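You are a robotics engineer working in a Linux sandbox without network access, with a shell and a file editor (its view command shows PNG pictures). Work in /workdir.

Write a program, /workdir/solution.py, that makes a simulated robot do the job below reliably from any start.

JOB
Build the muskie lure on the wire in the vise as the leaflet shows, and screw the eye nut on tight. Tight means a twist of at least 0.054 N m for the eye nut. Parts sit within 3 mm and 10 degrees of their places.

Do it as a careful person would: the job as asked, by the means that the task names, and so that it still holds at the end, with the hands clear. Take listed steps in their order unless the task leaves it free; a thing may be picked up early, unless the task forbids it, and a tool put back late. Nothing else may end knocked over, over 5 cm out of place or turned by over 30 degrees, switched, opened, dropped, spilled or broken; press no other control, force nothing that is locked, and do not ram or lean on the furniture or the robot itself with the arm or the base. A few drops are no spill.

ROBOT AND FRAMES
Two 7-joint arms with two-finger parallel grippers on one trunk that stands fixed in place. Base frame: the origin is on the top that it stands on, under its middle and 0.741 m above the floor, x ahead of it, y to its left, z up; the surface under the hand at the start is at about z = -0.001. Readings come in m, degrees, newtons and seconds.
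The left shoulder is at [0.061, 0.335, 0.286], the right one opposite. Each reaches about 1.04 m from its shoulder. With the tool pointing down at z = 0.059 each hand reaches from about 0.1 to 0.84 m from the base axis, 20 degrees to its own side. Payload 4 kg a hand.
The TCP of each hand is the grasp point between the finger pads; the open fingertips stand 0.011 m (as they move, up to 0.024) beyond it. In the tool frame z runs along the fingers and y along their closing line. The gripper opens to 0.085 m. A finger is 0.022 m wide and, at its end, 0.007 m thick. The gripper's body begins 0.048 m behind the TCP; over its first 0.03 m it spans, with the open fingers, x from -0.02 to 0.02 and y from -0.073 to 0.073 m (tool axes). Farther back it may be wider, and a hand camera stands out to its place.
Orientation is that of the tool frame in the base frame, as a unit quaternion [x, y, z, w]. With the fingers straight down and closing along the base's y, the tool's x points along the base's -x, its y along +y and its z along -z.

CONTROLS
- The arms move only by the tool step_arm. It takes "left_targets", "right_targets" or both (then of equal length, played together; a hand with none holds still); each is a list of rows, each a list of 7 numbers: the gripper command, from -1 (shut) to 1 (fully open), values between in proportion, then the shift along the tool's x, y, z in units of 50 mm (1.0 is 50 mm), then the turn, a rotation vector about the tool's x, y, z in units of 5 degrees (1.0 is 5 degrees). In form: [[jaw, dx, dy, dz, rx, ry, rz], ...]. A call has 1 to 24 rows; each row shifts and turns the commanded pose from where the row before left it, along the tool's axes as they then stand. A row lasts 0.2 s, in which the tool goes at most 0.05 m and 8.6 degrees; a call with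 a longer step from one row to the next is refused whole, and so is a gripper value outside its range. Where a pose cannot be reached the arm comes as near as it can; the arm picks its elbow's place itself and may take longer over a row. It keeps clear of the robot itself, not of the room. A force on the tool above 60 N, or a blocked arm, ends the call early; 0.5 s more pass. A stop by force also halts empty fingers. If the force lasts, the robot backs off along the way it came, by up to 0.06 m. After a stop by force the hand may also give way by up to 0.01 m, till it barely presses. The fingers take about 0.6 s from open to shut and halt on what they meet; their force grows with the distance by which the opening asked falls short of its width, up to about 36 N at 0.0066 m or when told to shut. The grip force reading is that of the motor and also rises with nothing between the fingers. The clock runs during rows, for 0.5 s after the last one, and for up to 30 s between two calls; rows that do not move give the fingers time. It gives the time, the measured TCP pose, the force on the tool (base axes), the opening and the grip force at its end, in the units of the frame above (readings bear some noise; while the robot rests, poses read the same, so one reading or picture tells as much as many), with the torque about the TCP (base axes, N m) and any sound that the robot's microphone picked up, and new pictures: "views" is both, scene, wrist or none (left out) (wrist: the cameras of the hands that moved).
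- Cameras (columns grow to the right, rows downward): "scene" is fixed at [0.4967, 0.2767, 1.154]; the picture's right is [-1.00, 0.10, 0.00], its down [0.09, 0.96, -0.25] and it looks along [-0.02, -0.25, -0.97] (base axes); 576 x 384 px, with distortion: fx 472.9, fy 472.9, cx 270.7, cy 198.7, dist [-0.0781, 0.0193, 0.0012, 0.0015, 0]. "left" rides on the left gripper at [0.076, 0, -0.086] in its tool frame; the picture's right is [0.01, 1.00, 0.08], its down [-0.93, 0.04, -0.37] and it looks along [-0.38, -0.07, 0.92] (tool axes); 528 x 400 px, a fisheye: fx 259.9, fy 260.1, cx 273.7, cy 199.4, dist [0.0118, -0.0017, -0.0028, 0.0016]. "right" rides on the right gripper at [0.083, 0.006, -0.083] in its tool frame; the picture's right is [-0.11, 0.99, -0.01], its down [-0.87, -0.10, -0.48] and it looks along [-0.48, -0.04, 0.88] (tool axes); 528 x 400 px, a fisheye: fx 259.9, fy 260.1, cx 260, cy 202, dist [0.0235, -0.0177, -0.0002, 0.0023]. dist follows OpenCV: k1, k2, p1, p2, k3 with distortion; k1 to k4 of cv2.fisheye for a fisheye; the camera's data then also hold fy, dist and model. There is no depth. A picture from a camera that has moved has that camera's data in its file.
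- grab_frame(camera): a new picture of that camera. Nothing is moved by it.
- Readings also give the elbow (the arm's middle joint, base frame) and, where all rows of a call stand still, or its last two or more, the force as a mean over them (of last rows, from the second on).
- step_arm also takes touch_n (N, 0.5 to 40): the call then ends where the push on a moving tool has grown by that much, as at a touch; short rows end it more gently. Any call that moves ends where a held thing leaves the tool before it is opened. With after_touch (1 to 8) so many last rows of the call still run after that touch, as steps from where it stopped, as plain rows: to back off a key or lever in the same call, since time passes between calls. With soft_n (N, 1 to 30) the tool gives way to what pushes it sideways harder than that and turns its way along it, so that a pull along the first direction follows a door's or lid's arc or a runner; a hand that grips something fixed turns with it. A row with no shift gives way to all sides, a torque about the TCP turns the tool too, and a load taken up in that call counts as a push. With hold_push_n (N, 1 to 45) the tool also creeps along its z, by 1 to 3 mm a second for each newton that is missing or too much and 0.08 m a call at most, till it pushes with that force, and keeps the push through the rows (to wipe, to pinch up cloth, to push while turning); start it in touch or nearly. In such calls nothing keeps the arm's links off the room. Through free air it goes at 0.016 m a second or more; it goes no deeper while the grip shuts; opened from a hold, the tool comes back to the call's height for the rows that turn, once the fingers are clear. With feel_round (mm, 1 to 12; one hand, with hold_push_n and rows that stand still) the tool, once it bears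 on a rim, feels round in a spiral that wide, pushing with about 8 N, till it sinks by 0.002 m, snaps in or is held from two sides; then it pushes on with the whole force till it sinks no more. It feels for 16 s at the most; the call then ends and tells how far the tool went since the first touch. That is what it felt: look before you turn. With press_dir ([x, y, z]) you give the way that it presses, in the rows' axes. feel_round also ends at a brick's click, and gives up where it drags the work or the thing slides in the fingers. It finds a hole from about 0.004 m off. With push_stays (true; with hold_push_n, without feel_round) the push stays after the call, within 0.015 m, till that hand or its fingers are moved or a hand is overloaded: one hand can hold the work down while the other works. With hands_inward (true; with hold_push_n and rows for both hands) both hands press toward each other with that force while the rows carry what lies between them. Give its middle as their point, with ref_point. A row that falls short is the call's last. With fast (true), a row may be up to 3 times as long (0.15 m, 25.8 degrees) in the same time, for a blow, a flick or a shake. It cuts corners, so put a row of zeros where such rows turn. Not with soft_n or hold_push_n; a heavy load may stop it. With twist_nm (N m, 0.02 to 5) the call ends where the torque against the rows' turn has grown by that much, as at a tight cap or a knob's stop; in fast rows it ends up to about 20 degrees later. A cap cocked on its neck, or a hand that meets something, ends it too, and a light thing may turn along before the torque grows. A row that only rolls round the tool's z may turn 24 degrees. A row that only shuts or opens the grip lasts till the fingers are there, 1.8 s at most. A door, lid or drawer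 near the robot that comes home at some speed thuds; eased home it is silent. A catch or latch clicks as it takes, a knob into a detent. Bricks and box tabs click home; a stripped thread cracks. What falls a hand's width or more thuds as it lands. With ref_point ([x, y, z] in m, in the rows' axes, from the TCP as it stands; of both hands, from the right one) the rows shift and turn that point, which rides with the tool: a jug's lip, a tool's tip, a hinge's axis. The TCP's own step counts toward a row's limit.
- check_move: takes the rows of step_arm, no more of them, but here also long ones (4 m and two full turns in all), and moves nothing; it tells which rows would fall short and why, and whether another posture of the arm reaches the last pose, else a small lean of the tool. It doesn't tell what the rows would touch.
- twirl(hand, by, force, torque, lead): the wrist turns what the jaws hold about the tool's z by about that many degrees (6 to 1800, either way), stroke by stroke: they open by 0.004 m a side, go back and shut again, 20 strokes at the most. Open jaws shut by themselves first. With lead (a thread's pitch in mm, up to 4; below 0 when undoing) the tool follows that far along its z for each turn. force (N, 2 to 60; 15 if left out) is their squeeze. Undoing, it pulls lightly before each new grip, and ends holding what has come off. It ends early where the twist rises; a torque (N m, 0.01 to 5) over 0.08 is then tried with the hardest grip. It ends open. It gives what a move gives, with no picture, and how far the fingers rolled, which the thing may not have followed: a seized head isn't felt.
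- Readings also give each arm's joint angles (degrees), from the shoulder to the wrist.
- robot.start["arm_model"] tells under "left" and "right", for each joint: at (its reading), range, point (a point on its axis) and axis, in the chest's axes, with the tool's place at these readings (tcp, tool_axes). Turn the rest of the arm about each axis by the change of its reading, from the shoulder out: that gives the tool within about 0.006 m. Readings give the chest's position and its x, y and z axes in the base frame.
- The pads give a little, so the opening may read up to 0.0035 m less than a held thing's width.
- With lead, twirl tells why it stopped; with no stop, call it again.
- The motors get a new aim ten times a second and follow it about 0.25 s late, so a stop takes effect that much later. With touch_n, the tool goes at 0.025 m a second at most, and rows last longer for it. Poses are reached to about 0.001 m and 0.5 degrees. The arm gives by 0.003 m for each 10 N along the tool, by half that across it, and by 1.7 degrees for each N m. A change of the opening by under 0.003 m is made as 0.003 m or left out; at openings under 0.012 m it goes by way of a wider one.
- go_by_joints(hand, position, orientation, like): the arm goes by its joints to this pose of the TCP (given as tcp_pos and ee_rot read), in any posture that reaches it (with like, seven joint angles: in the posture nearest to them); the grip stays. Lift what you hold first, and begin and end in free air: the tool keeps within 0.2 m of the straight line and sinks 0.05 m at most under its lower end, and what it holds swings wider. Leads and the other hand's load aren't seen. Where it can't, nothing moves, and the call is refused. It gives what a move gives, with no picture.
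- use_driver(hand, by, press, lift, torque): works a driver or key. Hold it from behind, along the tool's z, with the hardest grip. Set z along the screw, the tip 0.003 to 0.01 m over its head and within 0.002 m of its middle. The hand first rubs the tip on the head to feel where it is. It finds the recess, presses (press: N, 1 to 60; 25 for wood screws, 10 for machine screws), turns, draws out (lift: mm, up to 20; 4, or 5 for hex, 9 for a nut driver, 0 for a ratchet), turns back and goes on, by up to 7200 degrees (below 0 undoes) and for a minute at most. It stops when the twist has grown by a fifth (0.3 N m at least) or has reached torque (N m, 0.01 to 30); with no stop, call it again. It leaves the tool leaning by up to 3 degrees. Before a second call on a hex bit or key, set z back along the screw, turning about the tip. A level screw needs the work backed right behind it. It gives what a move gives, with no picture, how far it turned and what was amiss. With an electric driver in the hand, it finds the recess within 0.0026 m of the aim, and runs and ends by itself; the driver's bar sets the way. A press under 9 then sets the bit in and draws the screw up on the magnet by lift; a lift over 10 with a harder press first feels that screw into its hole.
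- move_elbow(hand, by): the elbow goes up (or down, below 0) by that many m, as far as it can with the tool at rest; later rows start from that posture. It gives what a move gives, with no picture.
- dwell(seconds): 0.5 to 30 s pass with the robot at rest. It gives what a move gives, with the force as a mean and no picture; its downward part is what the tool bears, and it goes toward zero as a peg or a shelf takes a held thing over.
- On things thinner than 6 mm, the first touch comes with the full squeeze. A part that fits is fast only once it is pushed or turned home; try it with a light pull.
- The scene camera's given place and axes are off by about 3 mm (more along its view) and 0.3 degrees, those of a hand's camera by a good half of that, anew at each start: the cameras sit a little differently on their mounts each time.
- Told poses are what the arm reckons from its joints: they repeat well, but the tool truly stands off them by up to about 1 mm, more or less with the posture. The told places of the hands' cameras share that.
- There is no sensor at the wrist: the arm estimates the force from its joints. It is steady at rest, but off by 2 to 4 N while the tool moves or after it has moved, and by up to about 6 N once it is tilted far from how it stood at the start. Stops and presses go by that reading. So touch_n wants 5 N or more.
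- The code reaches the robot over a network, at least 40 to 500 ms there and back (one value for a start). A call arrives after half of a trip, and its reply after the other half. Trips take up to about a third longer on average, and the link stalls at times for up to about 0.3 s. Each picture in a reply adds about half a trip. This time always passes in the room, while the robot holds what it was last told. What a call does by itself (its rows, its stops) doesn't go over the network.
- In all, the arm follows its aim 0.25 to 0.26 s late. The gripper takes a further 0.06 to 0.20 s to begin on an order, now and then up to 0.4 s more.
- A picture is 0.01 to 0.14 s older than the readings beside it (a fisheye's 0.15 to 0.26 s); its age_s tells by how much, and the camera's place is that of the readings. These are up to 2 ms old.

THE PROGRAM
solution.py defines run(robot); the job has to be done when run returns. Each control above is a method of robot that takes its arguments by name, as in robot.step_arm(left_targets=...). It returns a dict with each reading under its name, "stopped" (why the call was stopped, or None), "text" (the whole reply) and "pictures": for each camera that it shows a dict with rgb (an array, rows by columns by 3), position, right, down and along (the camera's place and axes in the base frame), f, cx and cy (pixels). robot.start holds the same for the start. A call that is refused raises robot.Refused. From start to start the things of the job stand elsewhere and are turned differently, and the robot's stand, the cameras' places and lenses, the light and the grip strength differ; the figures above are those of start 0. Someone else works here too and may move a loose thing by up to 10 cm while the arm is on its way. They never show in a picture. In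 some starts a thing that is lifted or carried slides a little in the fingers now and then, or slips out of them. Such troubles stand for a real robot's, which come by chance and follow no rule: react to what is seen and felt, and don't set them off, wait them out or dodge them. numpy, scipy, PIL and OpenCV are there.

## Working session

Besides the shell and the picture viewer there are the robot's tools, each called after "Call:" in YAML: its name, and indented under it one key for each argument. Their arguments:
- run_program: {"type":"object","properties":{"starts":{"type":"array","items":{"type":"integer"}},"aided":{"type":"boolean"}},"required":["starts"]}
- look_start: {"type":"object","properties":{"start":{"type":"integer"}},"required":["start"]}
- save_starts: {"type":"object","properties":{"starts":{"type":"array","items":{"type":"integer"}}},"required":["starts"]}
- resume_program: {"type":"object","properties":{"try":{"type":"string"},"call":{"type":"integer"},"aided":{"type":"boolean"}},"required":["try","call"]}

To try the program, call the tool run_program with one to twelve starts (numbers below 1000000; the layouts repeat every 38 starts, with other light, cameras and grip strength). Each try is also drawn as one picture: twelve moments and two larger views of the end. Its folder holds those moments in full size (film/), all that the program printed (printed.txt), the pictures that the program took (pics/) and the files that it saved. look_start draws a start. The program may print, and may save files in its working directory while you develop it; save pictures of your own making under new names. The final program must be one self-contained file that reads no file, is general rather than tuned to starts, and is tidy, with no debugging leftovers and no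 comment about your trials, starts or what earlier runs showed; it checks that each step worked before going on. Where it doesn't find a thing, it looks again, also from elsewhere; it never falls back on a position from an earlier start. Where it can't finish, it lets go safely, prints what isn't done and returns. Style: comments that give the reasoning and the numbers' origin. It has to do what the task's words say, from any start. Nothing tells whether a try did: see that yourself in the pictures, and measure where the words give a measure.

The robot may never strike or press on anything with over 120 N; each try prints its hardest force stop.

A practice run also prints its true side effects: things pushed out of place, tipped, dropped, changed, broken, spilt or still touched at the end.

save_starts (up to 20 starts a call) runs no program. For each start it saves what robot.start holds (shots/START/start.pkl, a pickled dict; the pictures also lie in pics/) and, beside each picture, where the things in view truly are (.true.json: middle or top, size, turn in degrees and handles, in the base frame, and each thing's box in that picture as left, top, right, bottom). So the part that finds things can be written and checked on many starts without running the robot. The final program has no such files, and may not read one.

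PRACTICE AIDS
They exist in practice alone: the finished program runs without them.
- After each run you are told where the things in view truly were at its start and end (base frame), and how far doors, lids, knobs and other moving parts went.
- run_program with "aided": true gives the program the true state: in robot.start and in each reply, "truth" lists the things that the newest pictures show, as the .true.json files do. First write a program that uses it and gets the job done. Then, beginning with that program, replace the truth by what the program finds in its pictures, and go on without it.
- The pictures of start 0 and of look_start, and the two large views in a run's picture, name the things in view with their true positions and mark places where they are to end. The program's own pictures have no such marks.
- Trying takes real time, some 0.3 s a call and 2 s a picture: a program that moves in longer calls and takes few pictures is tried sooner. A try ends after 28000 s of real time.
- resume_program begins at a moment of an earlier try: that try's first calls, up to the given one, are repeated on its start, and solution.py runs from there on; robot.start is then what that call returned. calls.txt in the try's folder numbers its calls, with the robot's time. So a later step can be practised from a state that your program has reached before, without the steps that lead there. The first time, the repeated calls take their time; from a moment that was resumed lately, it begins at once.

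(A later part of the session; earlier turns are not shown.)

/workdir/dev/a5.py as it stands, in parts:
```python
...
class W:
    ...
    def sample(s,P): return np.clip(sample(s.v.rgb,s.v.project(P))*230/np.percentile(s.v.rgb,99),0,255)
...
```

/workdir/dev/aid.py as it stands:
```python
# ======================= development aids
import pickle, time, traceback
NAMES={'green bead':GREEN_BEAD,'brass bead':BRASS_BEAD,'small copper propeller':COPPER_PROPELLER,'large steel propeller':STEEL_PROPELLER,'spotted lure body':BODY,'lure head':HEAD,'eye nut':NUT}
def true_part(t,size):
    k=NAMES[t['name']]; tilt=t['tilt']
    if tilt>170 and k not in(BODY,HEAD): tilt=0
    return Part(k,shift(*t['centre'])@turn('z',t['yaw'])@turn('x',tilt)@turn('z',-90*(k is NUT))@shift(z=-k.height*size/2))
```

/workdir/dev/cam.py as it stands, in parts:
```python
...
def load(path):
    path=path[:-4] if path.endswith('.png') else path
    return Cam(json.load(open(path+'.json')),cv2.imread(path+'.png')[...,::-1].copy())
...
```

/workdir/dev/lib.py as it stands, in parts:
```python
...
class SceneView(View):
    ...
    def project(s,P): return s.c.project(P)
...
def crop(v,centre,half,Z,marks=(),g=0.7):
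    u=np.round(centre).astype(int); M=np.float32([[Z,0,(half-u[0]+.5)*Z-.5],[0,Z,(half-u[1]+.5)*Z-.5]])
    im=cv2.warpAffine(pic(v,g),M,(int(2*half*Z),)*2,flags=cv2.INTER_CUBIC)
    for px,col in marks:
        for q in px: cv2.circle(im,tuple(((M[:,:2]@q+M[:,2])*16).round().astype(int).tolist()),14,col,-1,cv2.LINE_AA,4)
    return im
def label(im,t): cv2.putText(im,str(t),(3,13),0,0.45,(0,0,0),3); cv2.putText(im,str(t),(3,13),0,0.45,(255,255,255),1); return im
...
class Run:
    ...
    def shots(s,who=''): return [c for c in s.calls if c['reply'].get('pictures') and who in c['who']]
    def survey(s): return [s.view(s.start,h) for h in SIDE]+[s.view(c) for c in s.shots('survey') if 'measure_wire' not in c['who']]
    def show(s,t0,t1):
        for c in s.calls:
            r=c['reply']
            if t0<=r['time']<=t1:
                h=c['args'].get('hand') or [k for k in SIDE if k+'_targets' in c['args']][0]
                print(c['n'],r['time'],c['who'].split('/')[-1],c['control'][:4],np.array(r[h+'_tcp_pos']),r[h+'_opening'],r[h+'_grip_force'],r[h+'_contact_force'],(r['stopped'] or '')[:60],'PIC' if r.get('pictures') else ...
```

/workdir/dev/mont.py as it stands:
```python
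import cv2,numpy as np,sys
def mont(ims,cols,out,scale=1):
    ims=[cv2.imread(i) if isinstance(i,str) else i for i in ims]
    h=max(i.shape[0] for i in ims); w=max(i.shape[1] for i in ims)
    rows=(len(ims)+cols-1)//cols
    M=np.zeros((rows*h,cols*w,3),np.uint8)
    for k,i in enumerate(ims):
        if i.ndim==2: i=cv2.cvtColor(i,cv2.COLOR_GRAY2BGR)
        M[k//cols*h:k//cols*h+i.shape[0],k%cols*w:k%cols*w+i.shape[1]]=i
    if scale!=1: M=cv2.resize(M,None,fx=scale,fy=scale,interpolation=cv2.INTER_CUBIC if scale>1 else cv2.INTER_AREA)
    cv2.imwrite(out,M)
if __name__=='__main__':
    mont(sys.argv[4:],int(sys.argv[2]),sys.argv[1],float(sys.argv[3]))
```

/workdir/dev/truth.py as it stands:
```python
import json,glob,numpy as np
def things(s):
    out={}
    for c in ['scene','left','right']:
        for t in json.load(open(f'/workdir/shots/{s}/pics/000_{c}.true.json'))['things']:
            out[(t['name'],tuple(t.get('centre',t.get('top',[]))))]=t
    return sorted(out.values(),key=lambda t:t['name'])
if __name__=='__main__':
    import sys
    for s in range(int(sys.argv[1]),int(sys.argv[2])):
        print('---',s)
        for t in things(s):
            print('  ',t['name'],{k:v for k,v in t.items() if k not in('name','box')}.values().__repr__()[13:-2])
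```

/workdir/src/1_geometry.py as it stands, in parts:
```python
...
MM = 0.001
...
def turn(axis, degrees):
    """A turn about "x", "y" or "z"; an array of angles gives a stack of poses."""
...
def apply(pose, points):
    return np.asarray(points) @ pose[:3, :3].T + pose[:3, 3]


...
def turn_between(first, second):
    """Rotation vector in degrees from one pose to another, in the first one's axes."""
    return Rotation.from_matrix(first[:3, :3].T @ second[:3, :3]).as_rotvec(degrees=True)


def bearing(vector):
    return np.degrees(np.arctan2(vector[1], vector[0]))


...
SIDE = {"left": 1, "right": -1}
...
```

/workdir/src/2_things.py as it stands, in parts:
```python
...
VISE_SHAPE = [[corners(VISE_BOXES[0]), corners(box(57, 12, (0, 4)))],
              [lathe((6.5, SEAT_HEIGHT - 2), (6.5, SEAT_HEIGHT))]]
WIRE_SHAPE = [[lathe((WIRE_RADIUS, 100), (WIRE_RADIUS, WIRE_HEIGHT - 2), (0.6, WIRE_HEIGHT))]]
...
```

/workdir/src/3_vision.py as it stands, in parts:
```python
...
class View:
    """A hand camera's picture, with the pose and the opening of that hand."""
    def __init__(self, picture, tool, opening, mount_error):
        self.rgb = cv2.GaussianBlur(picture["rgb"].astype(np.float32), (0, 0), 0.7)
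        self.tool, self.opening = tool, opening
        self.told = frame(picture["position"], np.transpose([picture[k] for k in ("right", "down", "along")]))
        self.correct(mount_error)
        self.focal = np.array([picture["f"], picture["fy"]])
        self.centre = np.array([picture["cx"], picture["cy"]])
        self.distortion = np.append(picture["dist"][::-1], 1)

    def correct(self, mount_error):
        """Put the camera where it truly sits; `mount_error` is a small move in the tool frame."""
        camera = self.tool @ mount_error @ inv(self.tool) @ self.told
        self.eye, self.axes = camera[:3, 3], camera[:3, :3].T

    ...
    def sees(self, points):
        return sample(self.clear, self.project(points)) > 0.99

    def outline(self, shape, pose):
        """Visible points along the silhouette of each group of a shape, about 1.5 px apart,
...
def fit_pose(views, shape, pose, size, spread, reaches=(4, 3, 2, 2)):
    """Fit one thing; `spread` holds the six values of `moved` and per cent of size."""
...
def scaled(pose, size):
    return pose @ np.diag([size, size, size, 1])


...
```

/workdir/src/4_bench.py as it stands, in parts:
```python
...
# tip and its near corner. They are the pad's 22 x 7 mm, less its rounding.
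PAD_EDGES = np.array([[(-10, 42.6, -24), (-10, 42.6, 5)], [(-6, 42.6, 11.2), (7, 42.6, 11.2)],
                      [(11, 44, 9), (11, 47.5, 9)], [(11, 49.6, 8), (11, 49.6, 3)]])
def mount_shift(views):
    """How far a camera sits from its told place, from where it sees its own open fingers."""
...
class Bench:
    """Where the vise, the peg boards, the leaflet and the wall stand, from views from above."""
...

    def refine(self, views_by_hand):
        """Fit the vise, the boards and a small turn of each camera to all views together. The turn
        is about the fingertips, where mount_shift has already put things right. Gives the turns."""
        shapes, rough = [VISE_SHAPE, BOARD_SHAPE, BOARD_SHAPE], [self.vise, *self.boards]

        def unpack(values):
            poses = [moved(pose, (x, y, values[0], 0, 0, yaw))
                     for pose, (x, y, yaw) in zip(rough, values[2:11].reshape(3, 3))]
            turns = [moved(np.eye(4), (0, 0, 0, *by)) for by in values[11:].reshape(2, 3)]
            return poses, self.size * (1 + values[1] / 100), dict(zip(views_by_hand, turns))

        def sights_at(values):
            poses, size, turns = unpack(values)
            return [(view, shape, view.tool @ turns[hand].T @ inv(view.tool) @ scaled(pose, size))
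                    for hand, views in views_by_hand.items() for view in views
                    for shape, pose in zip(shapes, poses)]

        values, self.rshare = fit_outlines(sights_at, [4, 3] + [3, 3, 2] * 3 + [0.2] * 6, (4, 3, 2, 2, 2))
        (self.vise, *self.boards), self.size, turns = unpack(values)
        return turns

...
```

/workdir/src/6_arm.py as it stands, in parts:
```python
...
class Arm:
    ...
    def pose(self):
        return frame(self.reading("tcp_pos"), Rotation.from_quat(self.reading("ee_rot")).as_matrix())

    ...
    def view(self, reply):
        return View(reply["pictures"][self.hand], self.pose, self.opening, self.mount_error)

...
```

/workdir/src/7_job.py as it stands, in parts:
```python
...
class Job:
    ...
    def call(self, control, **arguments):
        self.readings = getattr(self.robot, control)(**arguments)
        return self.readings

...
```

Call:
run_program:
  starts: [66,67,68,69,70,71,72,73,74,75]
  aided: true

```text
start 66: the program ran to its end; ended at 113 s after 64 calls; force stops 0; side effects: none; picture: runs/024_start66/film.png
truly, at the start (base frame, m): green bead middle [0.621, 0.09, 0.002], turned 95.0 degrees; small copper propeller middle [0.579, 0.22, 0.001], turned -21.0 degrees; brass bead middle [0.665, 0.186, 0.001], turned 142.0 degrees; spotted lure body middle [0.421, -0.005, 0.032], turned -106.0 degrees; brass bead middle [0.513, 0.162, 0.011], turned -179.0 degrees; lure head middle [0.666, 0.048, 0.011], turned -92.0 degrees; large steel propeller middle [0.337, -0.035, 0.001], turned -136.0 degrees; eye nut middle [0.725, -0.063, 0.001], turned 106.0 degrees; lure leaflet middle [0.426, -0.182, 0.124], turned -172.0 degrees; peg board middle [0.34, 0.1,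 0.017], turned -165.0 degrees
truly, at the end (base frame, m): green bead middle [0.621, 0.09, 0.002], turned 95.0 degrees; small copper propeller middle [0.579, 0.22, 0.001], turned -21.0 degrees; brass bead middle [0.665, 0.186, 0.001], turned 142.0 degrees; spotted lure body middle [0.421, -0.005, 0.032], turned -106.0 degrees; brass bead middle [0.513, 0.162, 0.011], turned -179.0 degrees; lure head middle [0.666, 0.048, 0.011], turned -92.0 degrees; large steel propeller middle [0.337, -0.035, 0.001], turned -136.0 degrees; eye nut middle [0.725, -0.063, 0.001], turned 106.0 degrees; lure leaflet middle [0.426, -0.182, 0.124], turned -172.0 degrees; peg board middle [0.34, 0.1, 0.017], turned -165.0 degrees; peg board middle [0.806, 0.059, 0.007], turned -148.0 degrees
survey 76 size 1.045 table -0.0057 vise [0.5527 0.1435] 10.5

start 67: the program ran to its end; ended at 144 s after 74 calls; force stops 0; side effects: none; picture: runs/024_start67/film.png
truly, at the start (base frame, m): green bead middle [0.339, -0.075, 0.002], turned -28.0 degrees; small copper propeller middle [0.353, 0.085, 0.001], turned 3.0 degrees; brass bead middle [0.407, 0.2, 0.001], turned 4.0 degrees; spotted lure body middle [0.161, 0.033, 0.032], turned -155.0 degrees; brass bead middle [0.065, -0.246, 0.001], turned 151.0 degrees; lure head middle [0.181, 0.153, 0.011], turned -2.0 degrees; large steel propeller middle [0.432, -0.104, 0.001], turned -61.0 degrees; eye nut middle [0.267, 0.188, 0.001], turned 74.0 degrees; lure leaflet middle [0.59, -0.146, 0.136], turned -97.0 degrees; peg board middle [0.27, 0.306, 0.007], turned -121.0 degrees; peg board middle [0.227, -0.17, 0.017], turned -95.0 degrees
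truly, at the end (base frame, m): green bead middle [0.339, -0.075, 0.002], turned -28.0 degrees; small copper propeller middle [0.353, 0.085, 0.001], turned 3.0 degrees; brass bead middle [0.407, 0.2, 0.001], turned 4.0 degrees; spotted lure body middle [0.161, 0.033, 0.032], turned -155.0 degrees; brass bead middle [0.065, -0.246, 0.001], turned 151.0 degrees; lure head middle [0.181, 0.153, 0.011], turned -2.0 degrees; large steel propeller middle [0.432, -0.104, 0.001], turned -61.0 degrees; eye nut middle [0.267, 0.188, 0.001], turned 74.0 degrees; lure leaflet middle [0.59, -0.146, 0.136], turned -97.0 degrees; peg board middle [0.227, -0.17, 0.017], turned -95.0 degrees; peg board middle [0.27, 0.306, 0.007], turned -121.0 degrees
survey 102 size 1.044 table -0.0069 vise [0.2368 0.0653] 82.7

start 68: the program ran to its end; ended at 145 s after 68 calls; force stops 0; side effects: none; picture: runs/024_start68/film.png
truly, at the start (base frame, m): green bead middle [0.5, 0.114, 0.006], turned 175.0 degrees; small copper propeller middle [0.668, -0.019, 0.005], turned -126.0 degrees; brass bead middle [0.71, 0.038, 0.005], turned -70.0 degrees; spotted lure body middle [0.684, -0.081, 0.033], turned 139.0 degrees; brass bead middle [0.52, 0.013, 0.005], turned 79.0 degrees; lure head middle [0.795, -0.017, 0.027], turned 158.0 degrees; large steel propeller middle [0.577, 0.016, 0.005], turned -44.0 degrees; eye nut middle [0.674, 0.082, 0.004], turned 117.0 degrees; lure leaflet middle [0.359, -0.193, 0.139], turned 171.0 degrees; peg board middle [0.395, 0.019, 0.019], turned 166.0 degrees
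truly, at the end (base frame, m): green bead middle [0.5, 0.114, 0.006], turned 175.0 degrees; small copper propeller middle [0.668, -0.019, 0.005], turned -126.0 degrees; brass bead middle [0.71, 0.038, 0.005], turned -70.0 degrees; spotted lure body middle [0.684, -0.081, 0.033], turned 139.0 degrees; brass bead middle [0.52, 0.013, 0.005], turned 79.0 degrees; lure head middle [0.795, -0.017, 0.027], turned 158.0 degrees; large steel propeller middle [0.577, 0.016, 0.005], turned -44.0 degrees; eye nut middle [0.674, 0.082, 0.004], turned 117.0 degrees; peg board middle [0.395, 0.019, 0.019], turned 166.0 degrees; peg board middle [0.835, 0.02, 0.01], turned -163.0 degrees; lure leaflet middle [0.359, -0.193, 0.139], turned 171.0 degrees
survey 100 size 0.949 table -0.0011 vise [0.6139 0.0561] -1.8

start 69: the program ran to its end; ended at 150 s after 71 calls; force stops 0; side effects: none; picture: runs/024_start69/film.png
truly, at the start (base frame, m): green bead middle [0.841, 0.021, 0.0], turned -109.0 degrees; small copper propeller middle [0.407, 0.009, -0.001], turned 108.0 degrees; brass bead middle [0.197, -0.037, 0.013], turned -56.0 degrees; spotted lure body middle [0.722, -0.211, 0.028], turned 161.0 degrees; brass bead middle [0.695, 0.022, -0.001], turned -83.0 degrees; lure head middle [0.555, 0.1, 0.008], turned 69.0 degrees; large steel propeller middle [0.533, -0.133, -0.001], turned -137.0 degrees; eye nut middle [0.433, -0.119, -0.001], turned -176.0 degrees; peg board middle [0.273, -0.031, 0.004], turned 5.0 degrees
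truly, at the end (base frame, m): green bead middle [0.841, 0.021, 0.0], turned -109.0 degrees; small copper propeller middle [0.407, 0.009, -0.001], turned 108.0 degrees; brass bead middle [0.197, -0.037, 0.013], turned -56.0 degrees; spotted lure body middle [0.722, -0.211, 0.028], turned 161.0 degrees; brass bead middle [0.695, 0.022, -0.001], turned -83.0 degrees; lure head middle [0.555, 0.1, 0.008], turned 69.0 degrees; large steel propeller middle [0.533, -0.133, -0.001], turned -137.0 degrees; eye nut middle [0.433, -0.119, -0.001], turned -176.0 degrees; peg board middle [0.273, -0.031, 0.004], turned 5.0 degrees; peg board middle [0.72, -0.091, 0.014], turned 1.0 degrees
survey 102 size 0.966 table -0.0073 vise [ 0.5273 -0.0429] 2.2

start 70: the program ran to its end; ended at 155 s after 73 calls; force stops 0; side effects: none; picture: runs/024_start70/film.png
truly, at the start (base frame, m): green bead middle [0.251, -0.215, 0.006], turned 96.0 degrees; small copper propeller middle [0.273, 0.128, 0.01], turned 67.0 degrees; brass bead middle [0.156, 0.092, 0.004], turned -148.0 degrees; spotted lure body middle [0.313, -0.139, 0.048], turned -17.0 degrees; brass bead middle [0.164, -0.241, 0.004], turned 33.0 degrees; lure head middle [0.398, 0.394, 0.014], turned -176.0 degrees; large steel propeller middle [0.205, 0.007, 0.005], turned -86.0 degrees; eye nut middle [0.309, 0.366, 0.004], turned 149.0 degrees; peg board middle [0.333, -0.139, 0.02], turned -124.0 degrees; lure leaflet middle [0.625, -0.2, 0.126], turned -88.0 degrees
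truly, at the end (base frame, m): green bead middle [0.251, -0.215, 0.006], turned 96.0 degrees; small copper propeller middle [0.273, 0.128, 0.01], turned 67.0 degrees; brass bead middle [0.156, 0.092, 0.004], turned -148.0 degrees; spotted lure body middle [0.313, -0.139, 0.048], turned -17.0 degrees; brass bead middle [0.164, -0.241, 0.004], turned 33.0 degrees; lure head middle [0.398, 0.394, 0.014], turned -176.0 degrees; large steel propeller middle [0.205, 0.007, 0.005], turned -86.0 degrees; eye nut middle [0.309, 0.366, 0.004], turned 149.0 degrees; peg board middle [0.316, 0.254, 0.01], turned -99.0 degrees; peg board middle [0.333, -0.139, 0.02], turned -124.0 degrees; lure leaflet middle [0.625, -0.2, 0.126], turned -88.0 degrees
survey 106 size 0.987 table -0.0017 vise [0.2837 0.081 ] 81.3

start 71: the program ran to its end; ended at 126 s after 64 calls; force stops 0; side effects: none; picture: runs/024_start71/film.png
truly, at the start (base frame, m): green bead middle [0.644, -0.182, 0.013], turned -64.0 degrees; small copper propeller middle [0.622, -0.279, 0.002], turned 10.0 degrees; brass bead middle [0.542, -0.175, 0.002], turned 64.0 degrees; spotted lure body middle [0.877, -0.13, 0.046], turned 176.0 degrees; brass bead middle [0.821, -0.152, 0.016], turned -75.0 degrees; lure head middle [0.564, -0.047, 0.011], turned -25.0 degrees; large steel propeller middle [0.66, -0.058, 0.002], turned -28.0 degrees; eye nut middle [0.418, -0.073, 0.016], turned 18.0 degrees; peg board middle [0.414, -0.044, 0.007], turned -34.0 degrees
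truly, at the end (base frame, m): green bead middle [0.644, -0.182, 0.013], turned -64.0 degrees; small copper propeller middle [0.622, -0.279, 0.002], turned 10.0 degrees; brass bead middle [0.542, -0.175, 0.002], turned 64.0 degrees; spotted lure body middle [0.877, -0.13, 0.046], turned 176.0 degrees; brass bead middle [0.821, -0.152, 0.016], turned -75.0 degrees; lure head middle [0.564, -0.047, 0.011], turned -25.0 degrees; large steel propeller middle [0.66, -0.058, 0.002], turned -28.0 degrees; eye nut middle [0.418, -0.073, 0.016], turned 18.0 degrees; peg board middle [0.414, -0.044, 0.007], turned -34.0 degrees; peg board middle [0.848, -0.121, 0.018], turned 16.0 degrees; lure leaflet middle [0.952, 0.144, 0.121], turned -11.0 degrees
survey 87 size 1.017 table -0.0050 vise [ 0.6209 -0.1605] 169.6

start 72: the program ran to its end; ended at 143 s after 66 calls; force stops 0; side effects: none; picture: runs/024_start72/film.png
truly, at the start (base frame, m): green bead middle [0.441, 0.003, -0.002], turned -12.0 degrees; small copper propeller middle [0.129, 0.002, 0.012], turned -72.0 degrees; brass bead middle [0.225, -0.196, -0.004], turned -87.0 degrees; spotted lure body middle [0.67, -0.11, 0.043], turned 177.0 degrees; brass bead middle [0.754, -0.099, -0.004], turned -161.0 degrees; lure head middle [0.284, 0.064, 0.007], turned -115.0 degrees; large steel propeller middle [0.357, 0.043, -0.003], turned 134.0 degrees; eye nut middle [0.135, -0.183, -0.004], turned 97.0 degrees
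truly, at the end (base frame, m): green bead middle [0.441, 0.003, -0.002], turned -12.0 degrees; brass bead middle [0.225, -0.196, -0.004], turned -87.0 degrees; spotted lure body middle [0.67, -0.11, 0.043], turned 177.0 degrees; brass bead middle [0.754, -0.099, -0.004], turned -161.0 degrees; lure head middle [0.284, 0.064, 0.007], turned -115.0 degrees; large steel propeller middle [0.357, 0.043, -0.003], turned 134.0 degrees; eye nut middle [0.135, -0.183, -0.004], turned 97.0 degrees; peg board middle [0.186, -0.04, 0.002], turned -8.0 degrees; peg board middle [0.616, -0.064, 0.013], turned -26.0 degrees
survey 94 size 1.062 table -0.0110 vise [ 0.4196 -0.1   ] 175.0

start 73: the program ran to its end; ended at 144 s after 68 calls; force stops 0; side effects: none; picture: runs/024_start73/film.png
truly, at the start (base frame, m): green bead middle [0.699, 0.06, -0.001], turned 97.0 degrees; small copper propeller middle [0.663, -0.202, -0.002], turned 119.0 degrees; brass bead middle [0.676, -0.039, 0.007], turned -115.0 degrees; spotted lure body middle [0.644, 0.014, 0.027], turned -179.0 degrees; brass bead middle [0.744, 0.081, -0.003], turned -36.0 degrees; lure head middle [0.862, 0.024, 0.007], turned -88.0 degrees; large steel propeller middle [0.378, -0.066, 0.012], turned -179.0 degrees; eye nut middle [0.601, 0.004, -0.003], turned 30.0 degrees; peg board middle [0.456, -0.008, 0.013], turned 176.0 degrees; lure leaflet middle [0.458, -0.379, 0.118], turned 176.0 degrees
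truly, at the end (base frame, m): green bead middle [0.699, 0.06, -0.001], turned 97.0 degrees; small copper propeller middle [0.663, -0.202, -0.002], turned 119.0 degrees; brass bead middle [0.676, -0.039, 0.007], turned -115.0 degrees; spotted lure body middle [0.644, 0.014, 0.027], turned -179.0 degrees; brass bead middle [0.744, 0.081, -0.003], turned -36.0 degrees; lure head middle [0.862, 0.024, 0.007], turned -88.0 degrees; large steel propeller middle [0.378, -0.066, 0.012], turned -179.0 degrees; eye nut middle [0.601, 0.004, -0.003], turned 30.0 degrees; peg board middle [0.456, -0.008, 0.013], turned 176.0 degrees; lure leaflet middle [0.458, -0.379, 0.118], turned 176.0 degrees; peg board middle [0.822, -0.133, 0.003], turned -144.0 degrees
survey 93 size 0.982 table -0.0089 vise [ 0.6426 -0.0407] 170.4

start 74: the program ran to its end; ended at 164 s after 78 calls; force stops 0; side effects: none; picture: runs/024_start74/film.png
truly, at the start (base frame, m): green bead middle [0.183, -0.105, 0.015], turned 59.0 degrees; small copper propeller middle [0.334, 0.235, 0.001], turned -117.0 degrees; brass bead middle [0.425, 0.379, 0.0], turned -78.0 degrees; spotted lure body middle [0.243, 0.004, 0.042], turned 114.0 degrees; brass bead middle [0.376, 0.191, 0.0], turned 40.0 degrees; lure head middle [0.271, 0.148, 0.008], turned -86.0 degrees; large steel propeller middle [0.275, 0.057, 0.001], turned -165.0 degrees; eye nut middle [0.382, 0.368, 0.0], turned 153.0 degrees; lure leaflet middle [0.506, -0.098, 0.122], turned -103.0 degrees; peg board middle [0.201, -0.083, 0.015], turned -79.0 degrees; peg board middle [0.232, 0.336, 0.005], turned -93.0 degrees
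truly, at the end (base frame, m): green bead middle [0.183, -0.105, 0.015], turned 59.0 degrees; small copper propeller middle [0.334, 0.235, 0.001], turned -117.0 degrees; spotted lure body middle [0.243, 0.004, 0.042], turned 114.0 degrees; brass bead middle [0.376, 0.191, 0.0], turned 40.0 degrees; lure head middle [0.271, 0.148, 0.008], turned -86.0 degrees; large steel propeller middle [0.275, 0.057, 0.001], turned -165.0 degrees; eye nut middle [0.382, 0.368, 0.0], turned 153.0 degrees; lure leaflet middle [0.506, -0.098, 0.122], turned -103.0 degrees; peg board middle [0.201, -0.083, 0.015], turned -79.0 degrees; peg board middle [0.232, 0.336, 0.005], turned -93.0 degrees
survey 117 size 0.956 table -0.0054 vise [0.2154 0.1501] 83.3

start 75: the program ran to its end; ended at 129 s after 67 calls; force stops 0; side effects: none; picture: runs/024_start75/film.png
truly, at the start (base frame, m): green bead middle [0.483, 0.177, 0.001], turned 99.0 degrees; small copper propeller middle [0.829, -0.058, 0.0], turned 133.0 degrees; brass bead middle [0.559, 0.023, 0.0], turned 175.0 degrees; spotted lure body middle [0.675, -0.062, 0.031], turned -64.0 degrees; brass bead middle [0.539, -0.124, 0.0], turned 154.0 degrees; lure head middle [0.692, 0.078, 0.01], turned -78.0 degrees; large steel propeller middle [0.571, 0.208, 0.0], turned -79.0 degrees; eye nut middle [0.849, 0.082, 0.014], turned 2.0 degrees; lure leaflet middle [0.48, -0.333, 0.12], turned 176.0 degrees; peg board middle [0.406, 0.02, 0.016], turned -147.0 degrees
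truly, at the end (base frame, m): green bead middle [0.483, 0.177, 0.001], turned 99.0 degrees; small copper propeller middle [0.829, -0.058, 0.0], turned 133.0 degrees; brass bead middle [0.559, 0.023, 0.0], turned 175.0 degrees; spotted lure body middle [0.675, -0.062, 0.031], turned -64.0 degrees; brass bead middle [0.539, -0.124, 0.0], turned 154.0 degrees; lure head middle [0.692, 0.078, 0.01], turned -78.0 degrees; large steel propeller middle [0.571, 0.208, 0.0], turned -79.0 degrees; eye nut middle [0.849, 0.082, 0.014], turned 2.0 degrees; peg board middle [0.406, 0.02, 0.016], turned -147.0 degrees; lure leaflet middle [0.48, -0.333, 0.12], turned 176.0 degrees
survey 89 size 1.053 table -0.0077 vise [0.6058 0.0923] 1.0
```

```bash
cd /workdir/dev; cat >> lib.py <<'E'
SURVEYS=sorted([os.path.basename(d) for d in glob.glob('/workdir/runs/02[1-4]_start*')],key=lambda n:int(n.split('start')[1])%38)
def true_table_size(T):
    T=[t for t in T if t['name'] in NAMES and t['tilt']<3]; z0=min(t['foot_top_z'][0] for t in T)
    H={'green bead':14,'brass bead':11,'small copper propeller':12,'large steel propeller':12,'spotted lure body':70,'lure head':30}; A=[];b=[]
    for t in T:
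        f=t['foot_top_z'][0]-z0; f=0 if f<.005 else 10 if f<.012 else 14; h=H[t['name']]
        A+=[(1,f),(1,f+h),(1,f+h/2),(0,h)]; b+=[*t['foot_top_z'],t['centre'][2],t['size'][2]]
    z,s=np.linalg.lstsq(np.array(A,float),np.array(b),rcond=None)[0]; return z,s*1000
def pmap(f,xs):
    from multiprocessing import Pool
    cv2.setNumThreads(1)
    with Pool(2) as p: return p.map(f,xs,1)
E
python3 - <<'E'
exec(open('lib.py').read())
for n in SURVEYS:
    R=Run(n); z,s=true_table_size(R.info['truth'].values()); t=[x for _,k,x in R.notes if k=='touch']
    print(n[4:],'dz %.1f ds %.1f%%'%((R.bench.table-z)*1e3,(R.bench.size/s-1)*100),'touch',((np.array(t)-z)*1e3).round(1),*[(R.err[h][:3,3]*1e3).round(1) for h in SIDE],*[turn_between(np.eye(4),R.err[h]).round(2) for h in SIDE],len(R.survey()))
E
```

```text
start0 dz 0.0 ds -0.6% touch [] [ 2.4  1.3 -1.9] [ 2.3 -0.  -3.3] [-0.06 -0.29 -0.04] [ 0.04 -0.4  -0.13] 16
start1 dz -1.0 ds -0.5% touch [] [ 1.9  1.  -1.8] [ 0.4 -0.9 -0.7] [-0.16  0.1  -0.1 ] [-0.21 -0.26  0.11] 16
start2 dz -0.8 ds -0.7% touch [] [-1.7  0.9 -1.3] [1.  1.2 2.5] [-0.02 -0.04 -0.13] [-0.1  -0.36  0.11] 16
start3 dz -0.5 ds -1.1% touch [] [ 0.2  0.9 -0. ] [-0.4  0.1  0.7] [ 0.04 -0.23 -0.17] [-0.11 -0.09 -0.03] 16
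start42 dz -2.6 ds -0.1% touch [[1.6 0.6]] [-1.2  2.6  0.4] [-0.9  1.4  1.8] [ 0.04 -0.2  -0.25] [-0.01 -0.1  -0.06] 16
start43 dz -2.1 ds -0.2% touch [[-0.2 -0.2]] [-1.   1.1 -1.8] [0.5 0.4 0.3] [-0.19 -0.24 -0.08] [-0.06 -0.23 -0.06] 16
start44 dz -3.7 ds -0.0% touch [[-0.1 -0.4]] [-0.9  1.7  0.9] [ 0.6 -1.  -2.6] [-0.13 -0.01  0.07] [-0.1  -0.22 -0.29] 15
start7 dz -2.3 ds -0.2% touch [] [-0.4  1.4  1. ] [ 2.2  2.4 -1.3] [-0.11  0.08  0.11] [-0.24 -0.39 -0.03] 15
start8 dz -1.2 ds -0.8% touch [] [ 0.8  1.7 -1.2] [ 0.1 -1.2  0.1] [-0.27 -0.17  0.16] [-0.22 -0.11  0.1 ] 16
start47 dz -0.8 ds -0.4% touch [[ 0.2 -0.1]] [-0.4  0.9 -0.7] [-0.1  2.2  1.2] [-0.15 -0.2  -0.15] [ 0.06  0.01 -0.21] 16
start48 dz -0.8 ds -0.9% touch [[-0.2  0.3]] [-1.   0.6  2.9] [ 1.6  2.6 -2.9] [-0.09 -0.18  0.15] [-0.07 -0.18  0.07] 16
start49 dz 2.5 ds -1.7% touch [[-0.6  0.8]] [ 2.1  1.  -2.5] [ 0.3  0.  -2.2] [-0.15 -0.09  0.12] [ 0.05 -0.32 -0.18] 14
start50 dz -2.0 ds -0.4% touch [[0.  0.1]] [-1.4  0.8  2.7] [-0.3  0.   1.7] [-0.03 -0.12  0.09] [-0.27 -0.08  0.14] 15
start51 dz -0.8 ds -0.6% touch [[0.4 0. ]] [0.5 0.4 0.4] [-1.7  1.1  2.4] [ 0.02 -0.06  0.16] [-0.14 -0.32  0.12] 16
start52 dz -0.5 ds -0.7% touch [[0.2 1.7]] [2.7 0.9 0.2] [ 0.5 -0.6  1.1] [-0.31 -0.17  0.11] [-0.23 -0.18  0.06] 16
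start53 dz -0.8 ds -0.9% touch [[0.3 0.5]] [-0.6  3.1  0.8] [-1.8 -0.7  3.2] [-0.09 -0.22  0.02] [-0.01 -0.27 -0.1 ] 15
start54 dz -0.7 ds -0.9% touch [[ 0.4 -0.6]] [ 1.4  1.7 -0.4] [ 0.9 -1.4  2.7] [-0.03 -0.23 -0.1 ] [-0.16 -0.07 -0.05] 16
start55 dz -1.0 ds -0.1% touch [[0.8 0.2]] [-1.1  2.   2.4] [ 1.8  1.4 -1.9] [ 0.05 -0.23  0.02] [-0.13 -0.16 -0.09] 16
start56 dz -0.3 ds -1.1% touch [[0.3 0.4]] [0.5 1.3 1. ] [ 1.8  0.9 -2. ] [-0.24 -0.26 -0.23] [-0.23 -0.21  0.01] 16
start57 dz -1.4 ds -0.4% touch [[0.3 0.3]] [-0.5  2.   1.3] [ 1.4 -1.5 -1.7] [-0.16 -0.19 -0.39] [-0.17 -0.27  0.11] 15
start58 dz -1.2 ds -1.1% touch [[ 0.5 -0. ]] [0.7 1.1 1.7] [ 0.7  1.4 -0.8] [-0.06 -0.27 -0.15] [-0.06 -0.17  0.17] 15
start59 dz -0.3 ds -1.5% touch [[0.6 1.8]] [ 1.1  3.3 -2.3] [ 4.2 -1.  -3.7] [-0.05 -0.2  -0.13] [-0.33 -0.27  0.07] 16
start60 dz -1.2 ds -1.0% touch [[0.4 0.6]] [-0.4  1.7  1.9] [ 1.4 -0.1  0.8] [-0.11 -0.2   0.03] [-0.09 -0.28 -0.  ] 16
start61 dz -0.9 ds -0.8% touch [[0.3 0.5]] [ 2.6  0.1 -1.9] [-1.9  1.9 -0.1] [-0.05 -0.24 -0.11] [-0.04 -0.5   0.03] 16
start62 dz -0.7 ds -0.9% touch [[0.5 0. ]] [-0.2 -0.3  1.4] [ 0.5  0.9 -3.4] [-0.04 -0.13  0.  ] [-0.3  -0.25  0.21] 15
start63 dz -0.9 ds -1.1% touch [[0.  0.1]] [-0.3  0.4  0.7] [ 0.3  2.3 -0.9] [-0.03 -0.18  0.06] [ 0.06 -0.4  -0.09] 15
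start64 dz -1.1 ds -0.9% touch [[0.6 0. ]] [-2.6  0.9  4.8] [-0.4  2.2  0.7] [-0.26 -0.28  0.06] [ 0.01 -0.12 -0.14] 16
start65 dz -0.7 ds -0.6% touch [[1.3 0.3]] [0.6 1.2 2.3] [ 0.3  1.6 -0.8] [-0.07  0.03  0.08] [ 0.02 -0.22 -0.03] 16
start66 dz -0.7 ds -1.4% touch [[0.9 0.6]] [ 0.8  2.4 -0.5] [ 1.2 -2.1  0.7] [ 0.13 -0.26 -0.45] [-0.16 -0.13  0.3 ] 16
start67 dz -1.9 ds -1.5% touch [[0.3 0.1]] [-1.7  1.8  3.8] [ 1.8  0.2 -2.9] [-0.26 -0.3   0.14] [-0.31 -0.06 -0.16] 16
start68 dz -0.4 ds -1.0% touch [[-0.1  0.6]] [-1.1  0.7  1.7] [-1.4 -1.2  3.8] [-0.07 -0.19  0.15] [-0.14 -0.24  0.22] 15
start69 dz -0.9 ds -0.9% touch [[ 0.1 -0. ]] [0.2 3.3 1.3] [ 1.1 -0.   1.4] [-0.16 -0.28 -0.11] [ 0.05 -0.23  0.06] 16
start70 dz -0.6 ds -1.4% touch [[-0.3  0.1]] [ 1.9  0.6 -4.5] [-0.5 -0.8  1.6] [ 0.08 -0.27 -0.14] [-0.14 -0.09  0.16] 16
start71 dz -0.9 ds -0.9% touch [[0.1 0.4]] [-0.   1.2 -0.6] [0.1 1.3 1.2] [-0.27 -0.27  0.04] [-0.04 -0.3  -0.27] 15
start72 dz -1.5 ds -0.5% touch [[-0.4  0.4]] [-0.5  1.8 -0.2] [ 1.6 -0.8 -0.5] [-0.15 -0.19 -0.21] [-0.12  0.01  0.26] 16
start73 dz -0.9 ds -0.8% touch [[ 0.4 -0.1]] [ 0.7 -0.1  0.8] [-0.2  3.4  0.7] [-0.23 -0.28 -0.03] [-0.16 -0.11 -0.28] 15
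start74 dz -0.1 ds -1.4% touch [[0.5 0.6]] [ 2.2  1.5 -1.7] [ 2.3 -1.2  0.1] [-0.1  -0.35 -0.07] [-0.16 -0.18 -0.23] 16
start75 dz -1.7 ds -0.6% touch [[-0.2  0.3]] [ 2.3  0.8 -4.1] [1.5 2.2 0.7] [ 0.04 -0.24  0.06] [-0.09 -0.18  0.1 ] 16
```

```bash
cd /workdir; python3 - <<'E'
p='src/3_vision.py'; s=open(p).read()
s=s.replace("""np.array([picture["cx"], picture["cy"]])""","""np.array([picture["cx"], picture["cy"]]) - 0.5   # told from the first pixel's corner""")
open(p,'w').write(s)
p='src/4_bench.py'; s=open(p).read()
s=s.replace("def refine(self, views_by_hand):","def refine(self, views_by_hand, height_doubt):").replace("[4, 3] + [3, 3, 2] * 3","[height_doubt, 3] + [3, 3, 2] * 3")
open(p,'w').write(s)
E
cd dev; cat > c1.py <<'E'
exec(open('lib.py').read())
def calib(n,fix=True):
    R=Run(n); z,s=true_table_size(R.info['truth'].values()); V=R.survey(); views={h:[v for v in V if v.hand==h] for h in SIDE}
    err={h:mount_shift(views[h]) for h in SIDE}; b=R.bench
    for k in range(2):
        for v in V: v.correct(err[v.hand])
        if fix:
            for p in [b.vise,*b.boards]: p[2,3]=z
        t=b.refine(views,0 if fix else 4); err={h:t[h]@err[h] for h in SIDE}
    for v in V: v.correct(err[v.hand])
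    return R,V,b,err,z,s
def one(n):
    out=[]
    for fix in (0,1):
        R,V,b,err,z,s=calib(n,fix); E=[]
        for t in R.info['truth'].values():
            if t['name'] in('green bead','lure head') and t['tilt']<3:
                p=true_part(t,s); q,sz,sh=fit_pose(V,p.kind.shape,p.pose,s,(3,3,0,0,0,0,3)); E.append((q-p.pose)[:2,3]*1e3)
        out.append([(b.table-z)*1e3,(b.size/s-1)*100,norm(np.mean(E,0)),*np.concatenate([[*err[h][:3,3]*1e3,*turn_between(np.eye(4),err[h])] for h in SIDE]),*b.vise[:2,3]*1e3,b.rshare])
    return out
if __name__=='__main__':
    O=np.array(pmap(one,SURVEYS)); np.set_printoptions(precision=2)
    print(O.mean(0)[:,:15]); print(O.std(0)[:,:15])
    print('dz',O[:,0,0].round(1)); print('xy',O[:,1,2].round(1)); print(O[[0,1,2,3,7,8,9,27],1,-3:])
E
python3 c1.py; python3 - <<'E'
exec(open('lib.py').read())
R=Run('022_start42'); R.show(R.calls[-1]['reply']['time']-26,R.calls[-1]['reply']['time']-19)
E
```

```text
[[-0.82 -0.9   0.98  0.17 -0.26  0.14 -0.16 -0.05 -0.05  0.15 -0.26  0.11 -0.06  0.    0.01]
 [ 0.   -1.15  0.98  0.17 -0.26  0.14 -0.16 -0.06 -0.06  0.15 -0.26  0.11 -0.07 -0.01 -0.  ]]
[[2.13 0.51 0.65 0.12 0.08 0.15 0.15 0.19 0.18 0.12 0.06 0.17 0.17 0.22 0.18]
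 [0.   0.6  0.64 0.12 0.08 0.15 0.14 0.17 0.17 0.12 0.06 0.17 0.18 0.21 0.19]]
dz [-3.5 -2.1  0.3  0.2 -1.  -2.9 -5.7 -2.8 -1.5 -0.7 -3.1  0.   0.1  0.8 -0.1  1.   0.4  2.3 -0.6 -1.8  0.2 -3.2  0.8 -1.9 -0.  -1.4  2.9 -0.1 -1.2  2.4  3.8
  0.1 -5.3  0.2 -2.2  0.6 -1.2 -5.2]
xy [1.  0.8 0.2 0.5 2.6 1.1 1.8 0.9 0.5 0.8 0.9 1.  0.2 0.8 0.4 1.3 1.8 0.7 0.5 0.2 0.3 0.2 0.6 0.7 0.9 0.7 2.2 0.4 2.4 1.3 2.4 0.7 0.9 1.2 1.7 0.9 0.7 1. ]
[[ 513.95 -112.02    0.71]
 [ 256.54  161.64    0.74]
 [ 274.91  -14.42    0.74]
 [ 425.68 -105.87    0.74]
 [ 244.07  -20.28    0.69]
 [ 282.56  -78.91    0.72]
 [ 294.55  109.8     0.7 ]
 [ 398.03  -26.98    0.73]]
47 97.1  step [ 0.5998 -0.3797  0.0231] 0.0 17.6 [-0.6, -1.7, 1.8]  
48 97.9  step [ 0.5997 -0.3798  0.0214] 0.0 17.8 [-0.7, -1.4, 1.5]  
49 98.8  step [ 0.6001 -0.3798  0.0212] 0.0 18.2 [-0.3, -1.1, 3.0]  
50 99.6  step [ 0.6001 -0.3798  0.0211] 0.0 17.3 [-1.5, -1.0, 5.8]  
51 100.4  step [ 0.6001 -0.3798  0.0211] 0.0 18.3 [-2.2, -0.9, 7.5]  
52 101.2  step [ 0.6    -0.3798  0.0212] 0.0 18.2 [-0.5, -1.0, 2.4]  
53 103.1  step [ 0.6004 -0.3796  0.1321] 0.0 18.1 [-0.7, -1.6, -1.3]  
```

```bash
cd /workdir/dev; sed -i 's/^    err={h:mount_shift/    for v in V: v.correct(np.eye(4))\n    err={h:mount_shift/' c1.py; python3 c1.py
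```

```text
[[-0.89 -0.81  0.89  0.4   1.08  0.31  0.01 -0.08 -0.    0.75  0.2   0.04 -0.01 -0.1   0.04]
 [ 0.   -1.08  0.89  0.4   1.08  0.3  -0.01 -0.1  -0.01  0.75  0.2   0.04 -0.02 -0.1   0.03]]
[[0.94 0.4  0.67 1.36 0.84 2.   0.11 0.11 0.15 1.22 1.37 1.93 0.11 0.12 0.15]
 [0.   0.3  0.69 1.36 0.84 2.   0.12 0.11 0.15 1.22 1.37 1.93 0.1  0.12 0.16]]
dz [-0.1 -0.8 -0.8 -0.4 -2.8 -2.  -3.6 -2.2 -1.2 -0.6 -0.6  2.6 -2.  -0.8 -0.4 -0.8 -0.7 -0.9 -0.2 -1.1 -1.4 -0.1 -1.  -0.7 -0.6 -0.8 -1.1 -0.4 -0.7 -1.7  0.1
 -0.6 -0.6 -0.8 -1.6 -1.  -0.1 -1.6]
xy [0.3 0.4 0.3 0.2 2.8 0.9 1.4 0.3 0.2 0.8 1.3 0.5 0.2 1.  0.9 0.7 1.4 0.7 0.6 0.8 0.3 0.5 1.1 0.4 0.6 0.1 2.1 0.6 3.2 1.3 1.1 0.2 0.9 1.1 1.6 1.7 1.  0.5]
[[ 514.99 -112.67    0.77]
 [ 256.49  161.45    0.77]
 [ 275.36  -15.19    0.77]
 [ 425.85 -106.15    0.74]
 [ 245.27  -18.8     0.71]
 [ 282.62  -79.37    0.74]
 [ 294.63  109.65    0.72]
 [ 398.09  -26.65    0.76]]
```

```bash
cd /workdir/dev; cat > c2.py <<'E'
from c1 import *
def one(n):
    R,V,b,err,z,s=calib(n); out=n[4:]+' '
    for h in SIDE:
        W=[v for v in V if v.hand==h]; out+=' | '+h[0]+str(len(W))
        for t in R.info['truth'].values():
            if t['name'] in('green bead','lure head','brass bead') and t['tilt']<3:
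                p=true_part(t,s); q,sz,sh=fit_pose(W,p.kind.shape,p.pose,s,(3,3,0,0,0,0,3)); out+=' %s(%.1f %.1f)'%(t['name'][0],*(q-p.pose)[:2,3]*1e3)
        q,sz,sh=fit_pose(W,VISE_SHAPE,b.vise,b.size,(3,3,0,0,0,2,0)); out+=' V(%.1f %.1f)'%(*(q-b.vise)[:2,3]*1e3,)
    return out
if __name__=='__main__':
    for x in pmap(one,[SURVEYS[i] for i in (0,4,6,7,9,11,16,26,28,35)]): print(x)
E
python3 c2.py
```

```text
start0  | l7 g(-0.5 -0.1) b(-1.7 1.0) b(0.5 1.7) l(0.7 0.2) V(-0.2 0.1) | r9 g(-0.7 0.0) b(-0.4 0.0) b(0.0 0.3) l(-0.5 1.1) V(0.1 -0.1)
start42  | l4 g(1.8 -0.0) b(0.4 -0.4) b(-0.5 -0.2) l(2.3 -2.0) V(-0.0 -1.0) | r12 g(2.9 1.8) b(1.3 1.0) b(1.2 1.6) l(1.8 1.2) V(-0.0 0.2)
start44  | l7 g(-1.3 -0.4) l(-1.1 -1.2) b(-1.2 -0.4) b(-0.8 0.3) V(0.1 0.4) | r8 g(-0.7 -1.2) l(-0.6 0.1) b(-1.4 -2.1) b(0.3 0.8) V(-0.3 -0.9)
start7  | l6 g(0.5 0.9) b(-1.7 1.4) b(2.4 -0.5) l(0.0 0.8) V(0.5 1.1) | r9 g(-0.2 -0.2) b(-0.5 -0.3) b(1.7 -0.6) l(0.8 -0.3) V(-0.5 -0.5)
start47  | l10 g(0.0 1.5) b(0.4 0.4) b(-0.1 2.5) l(-0.8 0.5) V(-0.0 0.1) | r6 g(0.1 0.5) b(-0.3 -0.1) b(-0.2 0.9) l(-0.8 1.1) V(0.1 -0.6)
start49  | l7 g(0.4 0.4) b(1.5 -0.0) b(0.2 -1.0) l(1.9 0.0) V(0.2 0.0) | r7 g(0.5 0.8) b(0.4 -0.6) b(0.5 -0.0) l(-0.1 0.3) V(-0.2 -0.0)
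start54  | l8 b(-1.7 0.9) l(-0.4 0.2) g(-2.7 0.9) b(0.2 -1.0) V(-0.3 0.6) | r8 b(-0.8 0.1) l(-0.4 1.1) g(-1.0 0.4) b(-0.3 1.2) V(0.1 -0.3)
start64  | l10 g(1.6 1.6) b(2.0 1.2) b(0.6 1.8) l(1.6 1.3) V(-0.1 0.3) | r6 g(1.9 1.0) b(-1.1 -0.7) b(2.1 0.7) l(1.2 2.2) V(0.2 -0.3)
start66  | l12 g(2.8 -1.3) b(2.8 -1.7) b(-1.0 -0.1) l(3.0 -1.8) V(0.1 0.0) | r4 g(0.6 -1.6) b(0.1 -0.5) b(0.1 -1.7) l(2.0 -0.5) V(-1.4 -0.3)
start73  | l7 g(-0.9 -0.7) b(0.5 1.2) b(-0.2 1.1) l(-0.8 -0.8) V(0.1 0.2) | r8 g(-1.1 -1.2) b(-0.2 -0.8) b(-1.7 -1.6) l(-1.8 -0.0) V(-0.2 -0.6)
```

```bash
cd /workdir/dev; python3 - <<'E'
from c1 import *
R,V,b,err,z,s=calib('021_start7'); R.err=err; ims=[]
T=b.vise.copy(); T[:2,3]=(.244,-.0186)
for c in R.shots('measure_wire'):
    v=R.view(c); tip=apply(scaled(T,s),(0,0,.15))
    ims.append(label(crop(v,v.project(tip),60,3,[(v.outline(WIRE_SHAPE,scaled(T,s))[1][::3],(0,0,255)),(v.outline(VISE_SHAPE,scaled(T,s))[1][::2],(0,255,0))]),v.hand))
for h in SIDE:
    W=[v for v in V if v.hand==h]; v=W[0]; v.rgb=np.median([w.rgb for w in W],0)
    for sd in (-1,1):
        P=np.vstack([np.linspace(*(MM*e*(1,sd,1)),8) for e in PAD_EDGES]); px=v.project(apply(v.tool,P))
        ims.append(crop(v,px.mean(0),36,5,[(px,(0,0,255))]))
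mont(ims,5,'../view/a.png')
E
```

```text
(no output)
```

View /workdir/view/a.png

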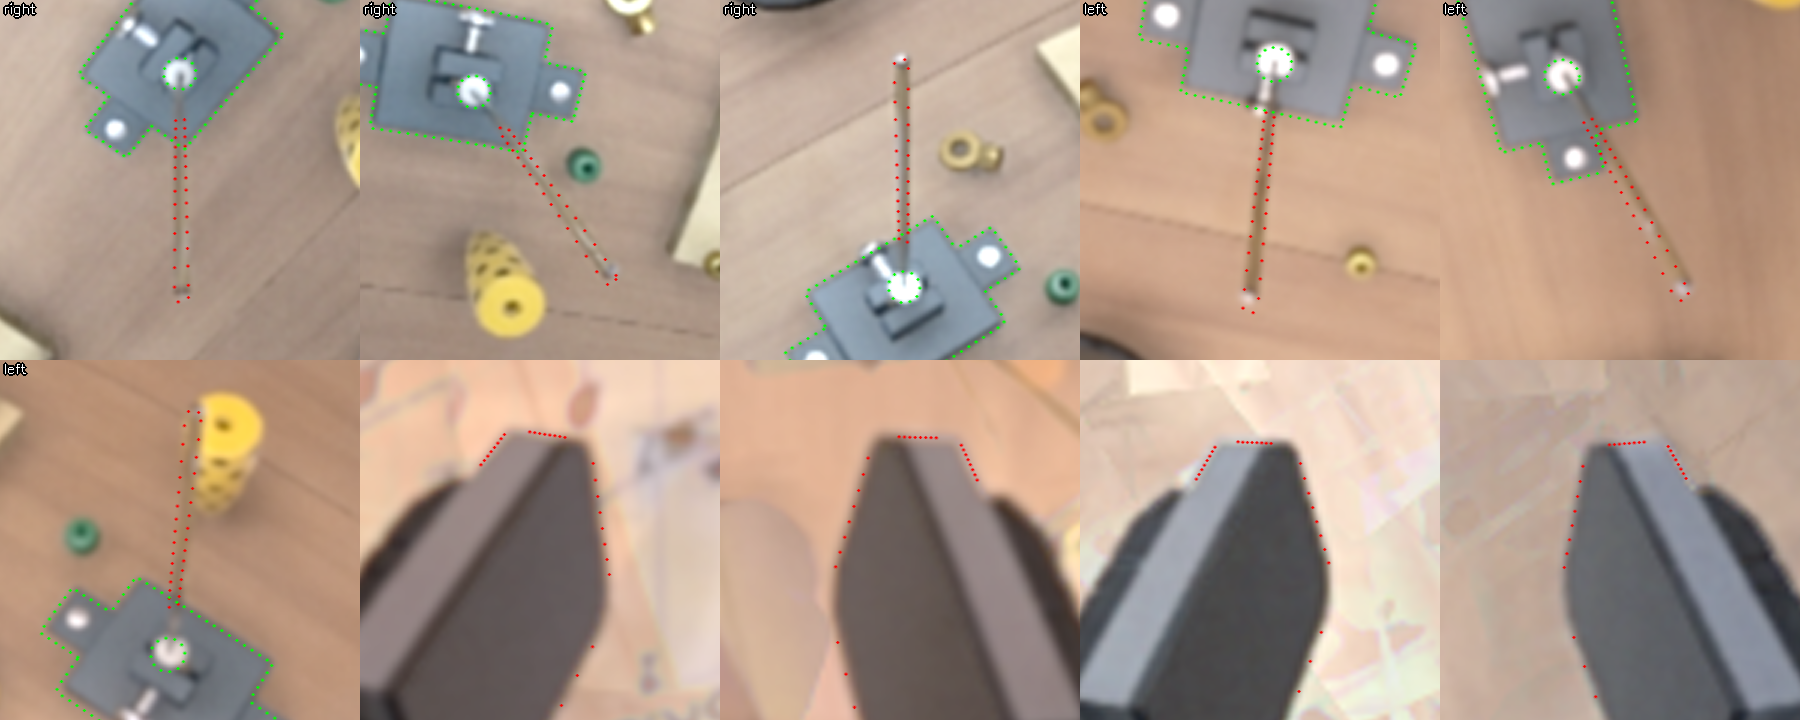

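```bash
cd /workdir/dev; sed -i 's/(-6, 42.6, 11.2), (7, 42.6, 11.2)/(-6, 42.6, 11.8), (7, 42.6, 11.8)/' ../src/4_bench.py; cat > c3.py <<'E'
from c1 import *
def one(n):
    R,V,b,err,z,s=calib(n,False)
    pickle.dump(dict(bench=b.__dict__,err=err,z=z,s=s,truth=list(R.info['truth'].values()),views=[(v.hand,(v.call.get('reply') or v.call)['pictures'][v.hand],v.tool,v.opening) for v in V]),open('cal/%d.pkl'%(int(n.split('start')[1])%38),'wb'))
    return [(b.table-z)*1e3,(b.size/s-1)*100,*np.concatenate([[*err[h][:3,3]*1e3,*turn_between(np.eye(4),err[h])] for h in SIDE])]
if __name__=='__main__':
    os.makedirs('cal',exist_ok=True); O=np.array(pmap(one,SURVEYS)); print(O.mean(0).round(2),O.std(0).round(2))
E
python3 c3.py; cat >> lib.py <<'E'
def cal(n,with_views=True):
    d=pickle.load(open('/workdir/dev/cal/%d.pkl'%n,'rb')); b=Bench.__new__(Bench); b.__dict__=d['bench']; V=[]
    for h,p,T,o in d['views'] if with_views else []: v=View(p,T,o,d['err'][h]); v.hand=h; V.append(v)
    return b,V,[true_part(t,d['s']) for t in d['truth'] if t['name'] in NAMES],d
E
cat > p1.py <<'E'
exec(open('lib.py').read())
def one(n):
    b,V,P,d=cal(n); row=[]
    for p in sorted(P,key=lambda p:p.kind.name):
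        c=apply(p.pose,(0,0,p.kind.height/2)); h=45 if 'steel' in p.kind.name else 30 if 'cop' in p.kind.name else 22
        g=np.stack(np.meshgrid(np.arange(-30,31),np.arange(-h,h+1),[0],indexing='ij'),-1)[:,:,0]*MM
        g=apply(turn('z',bearing(p.pose[:3,0])+90),g)+c
        v=min([v for v in V if v.sees(g[::10,::10]).all()],key=lambda v:norm(v.eye-c)**2/(v.eye-c)[2])
        row.append(sample(v.rgb,v.project(g))[...,::-1].astype(np.uint8))
    return label(np.hstack(row),n)
if __name__=='__main__': mont(pmap(one,range(38)),3,'../view/a.png',1.5)
E
python3 p1.py
```

```text
[-1.26 -0.8   0.28  1.08  0.63  0.01 -0.07 -0.    0.62  0.2   0.43 -0.01 -0.09  0.04] [0.94 0.4  1.36 0.84 2.01 0.11 0.1  0.15 1.22 1.37 1.94 0.11 0.12 0.15]
```

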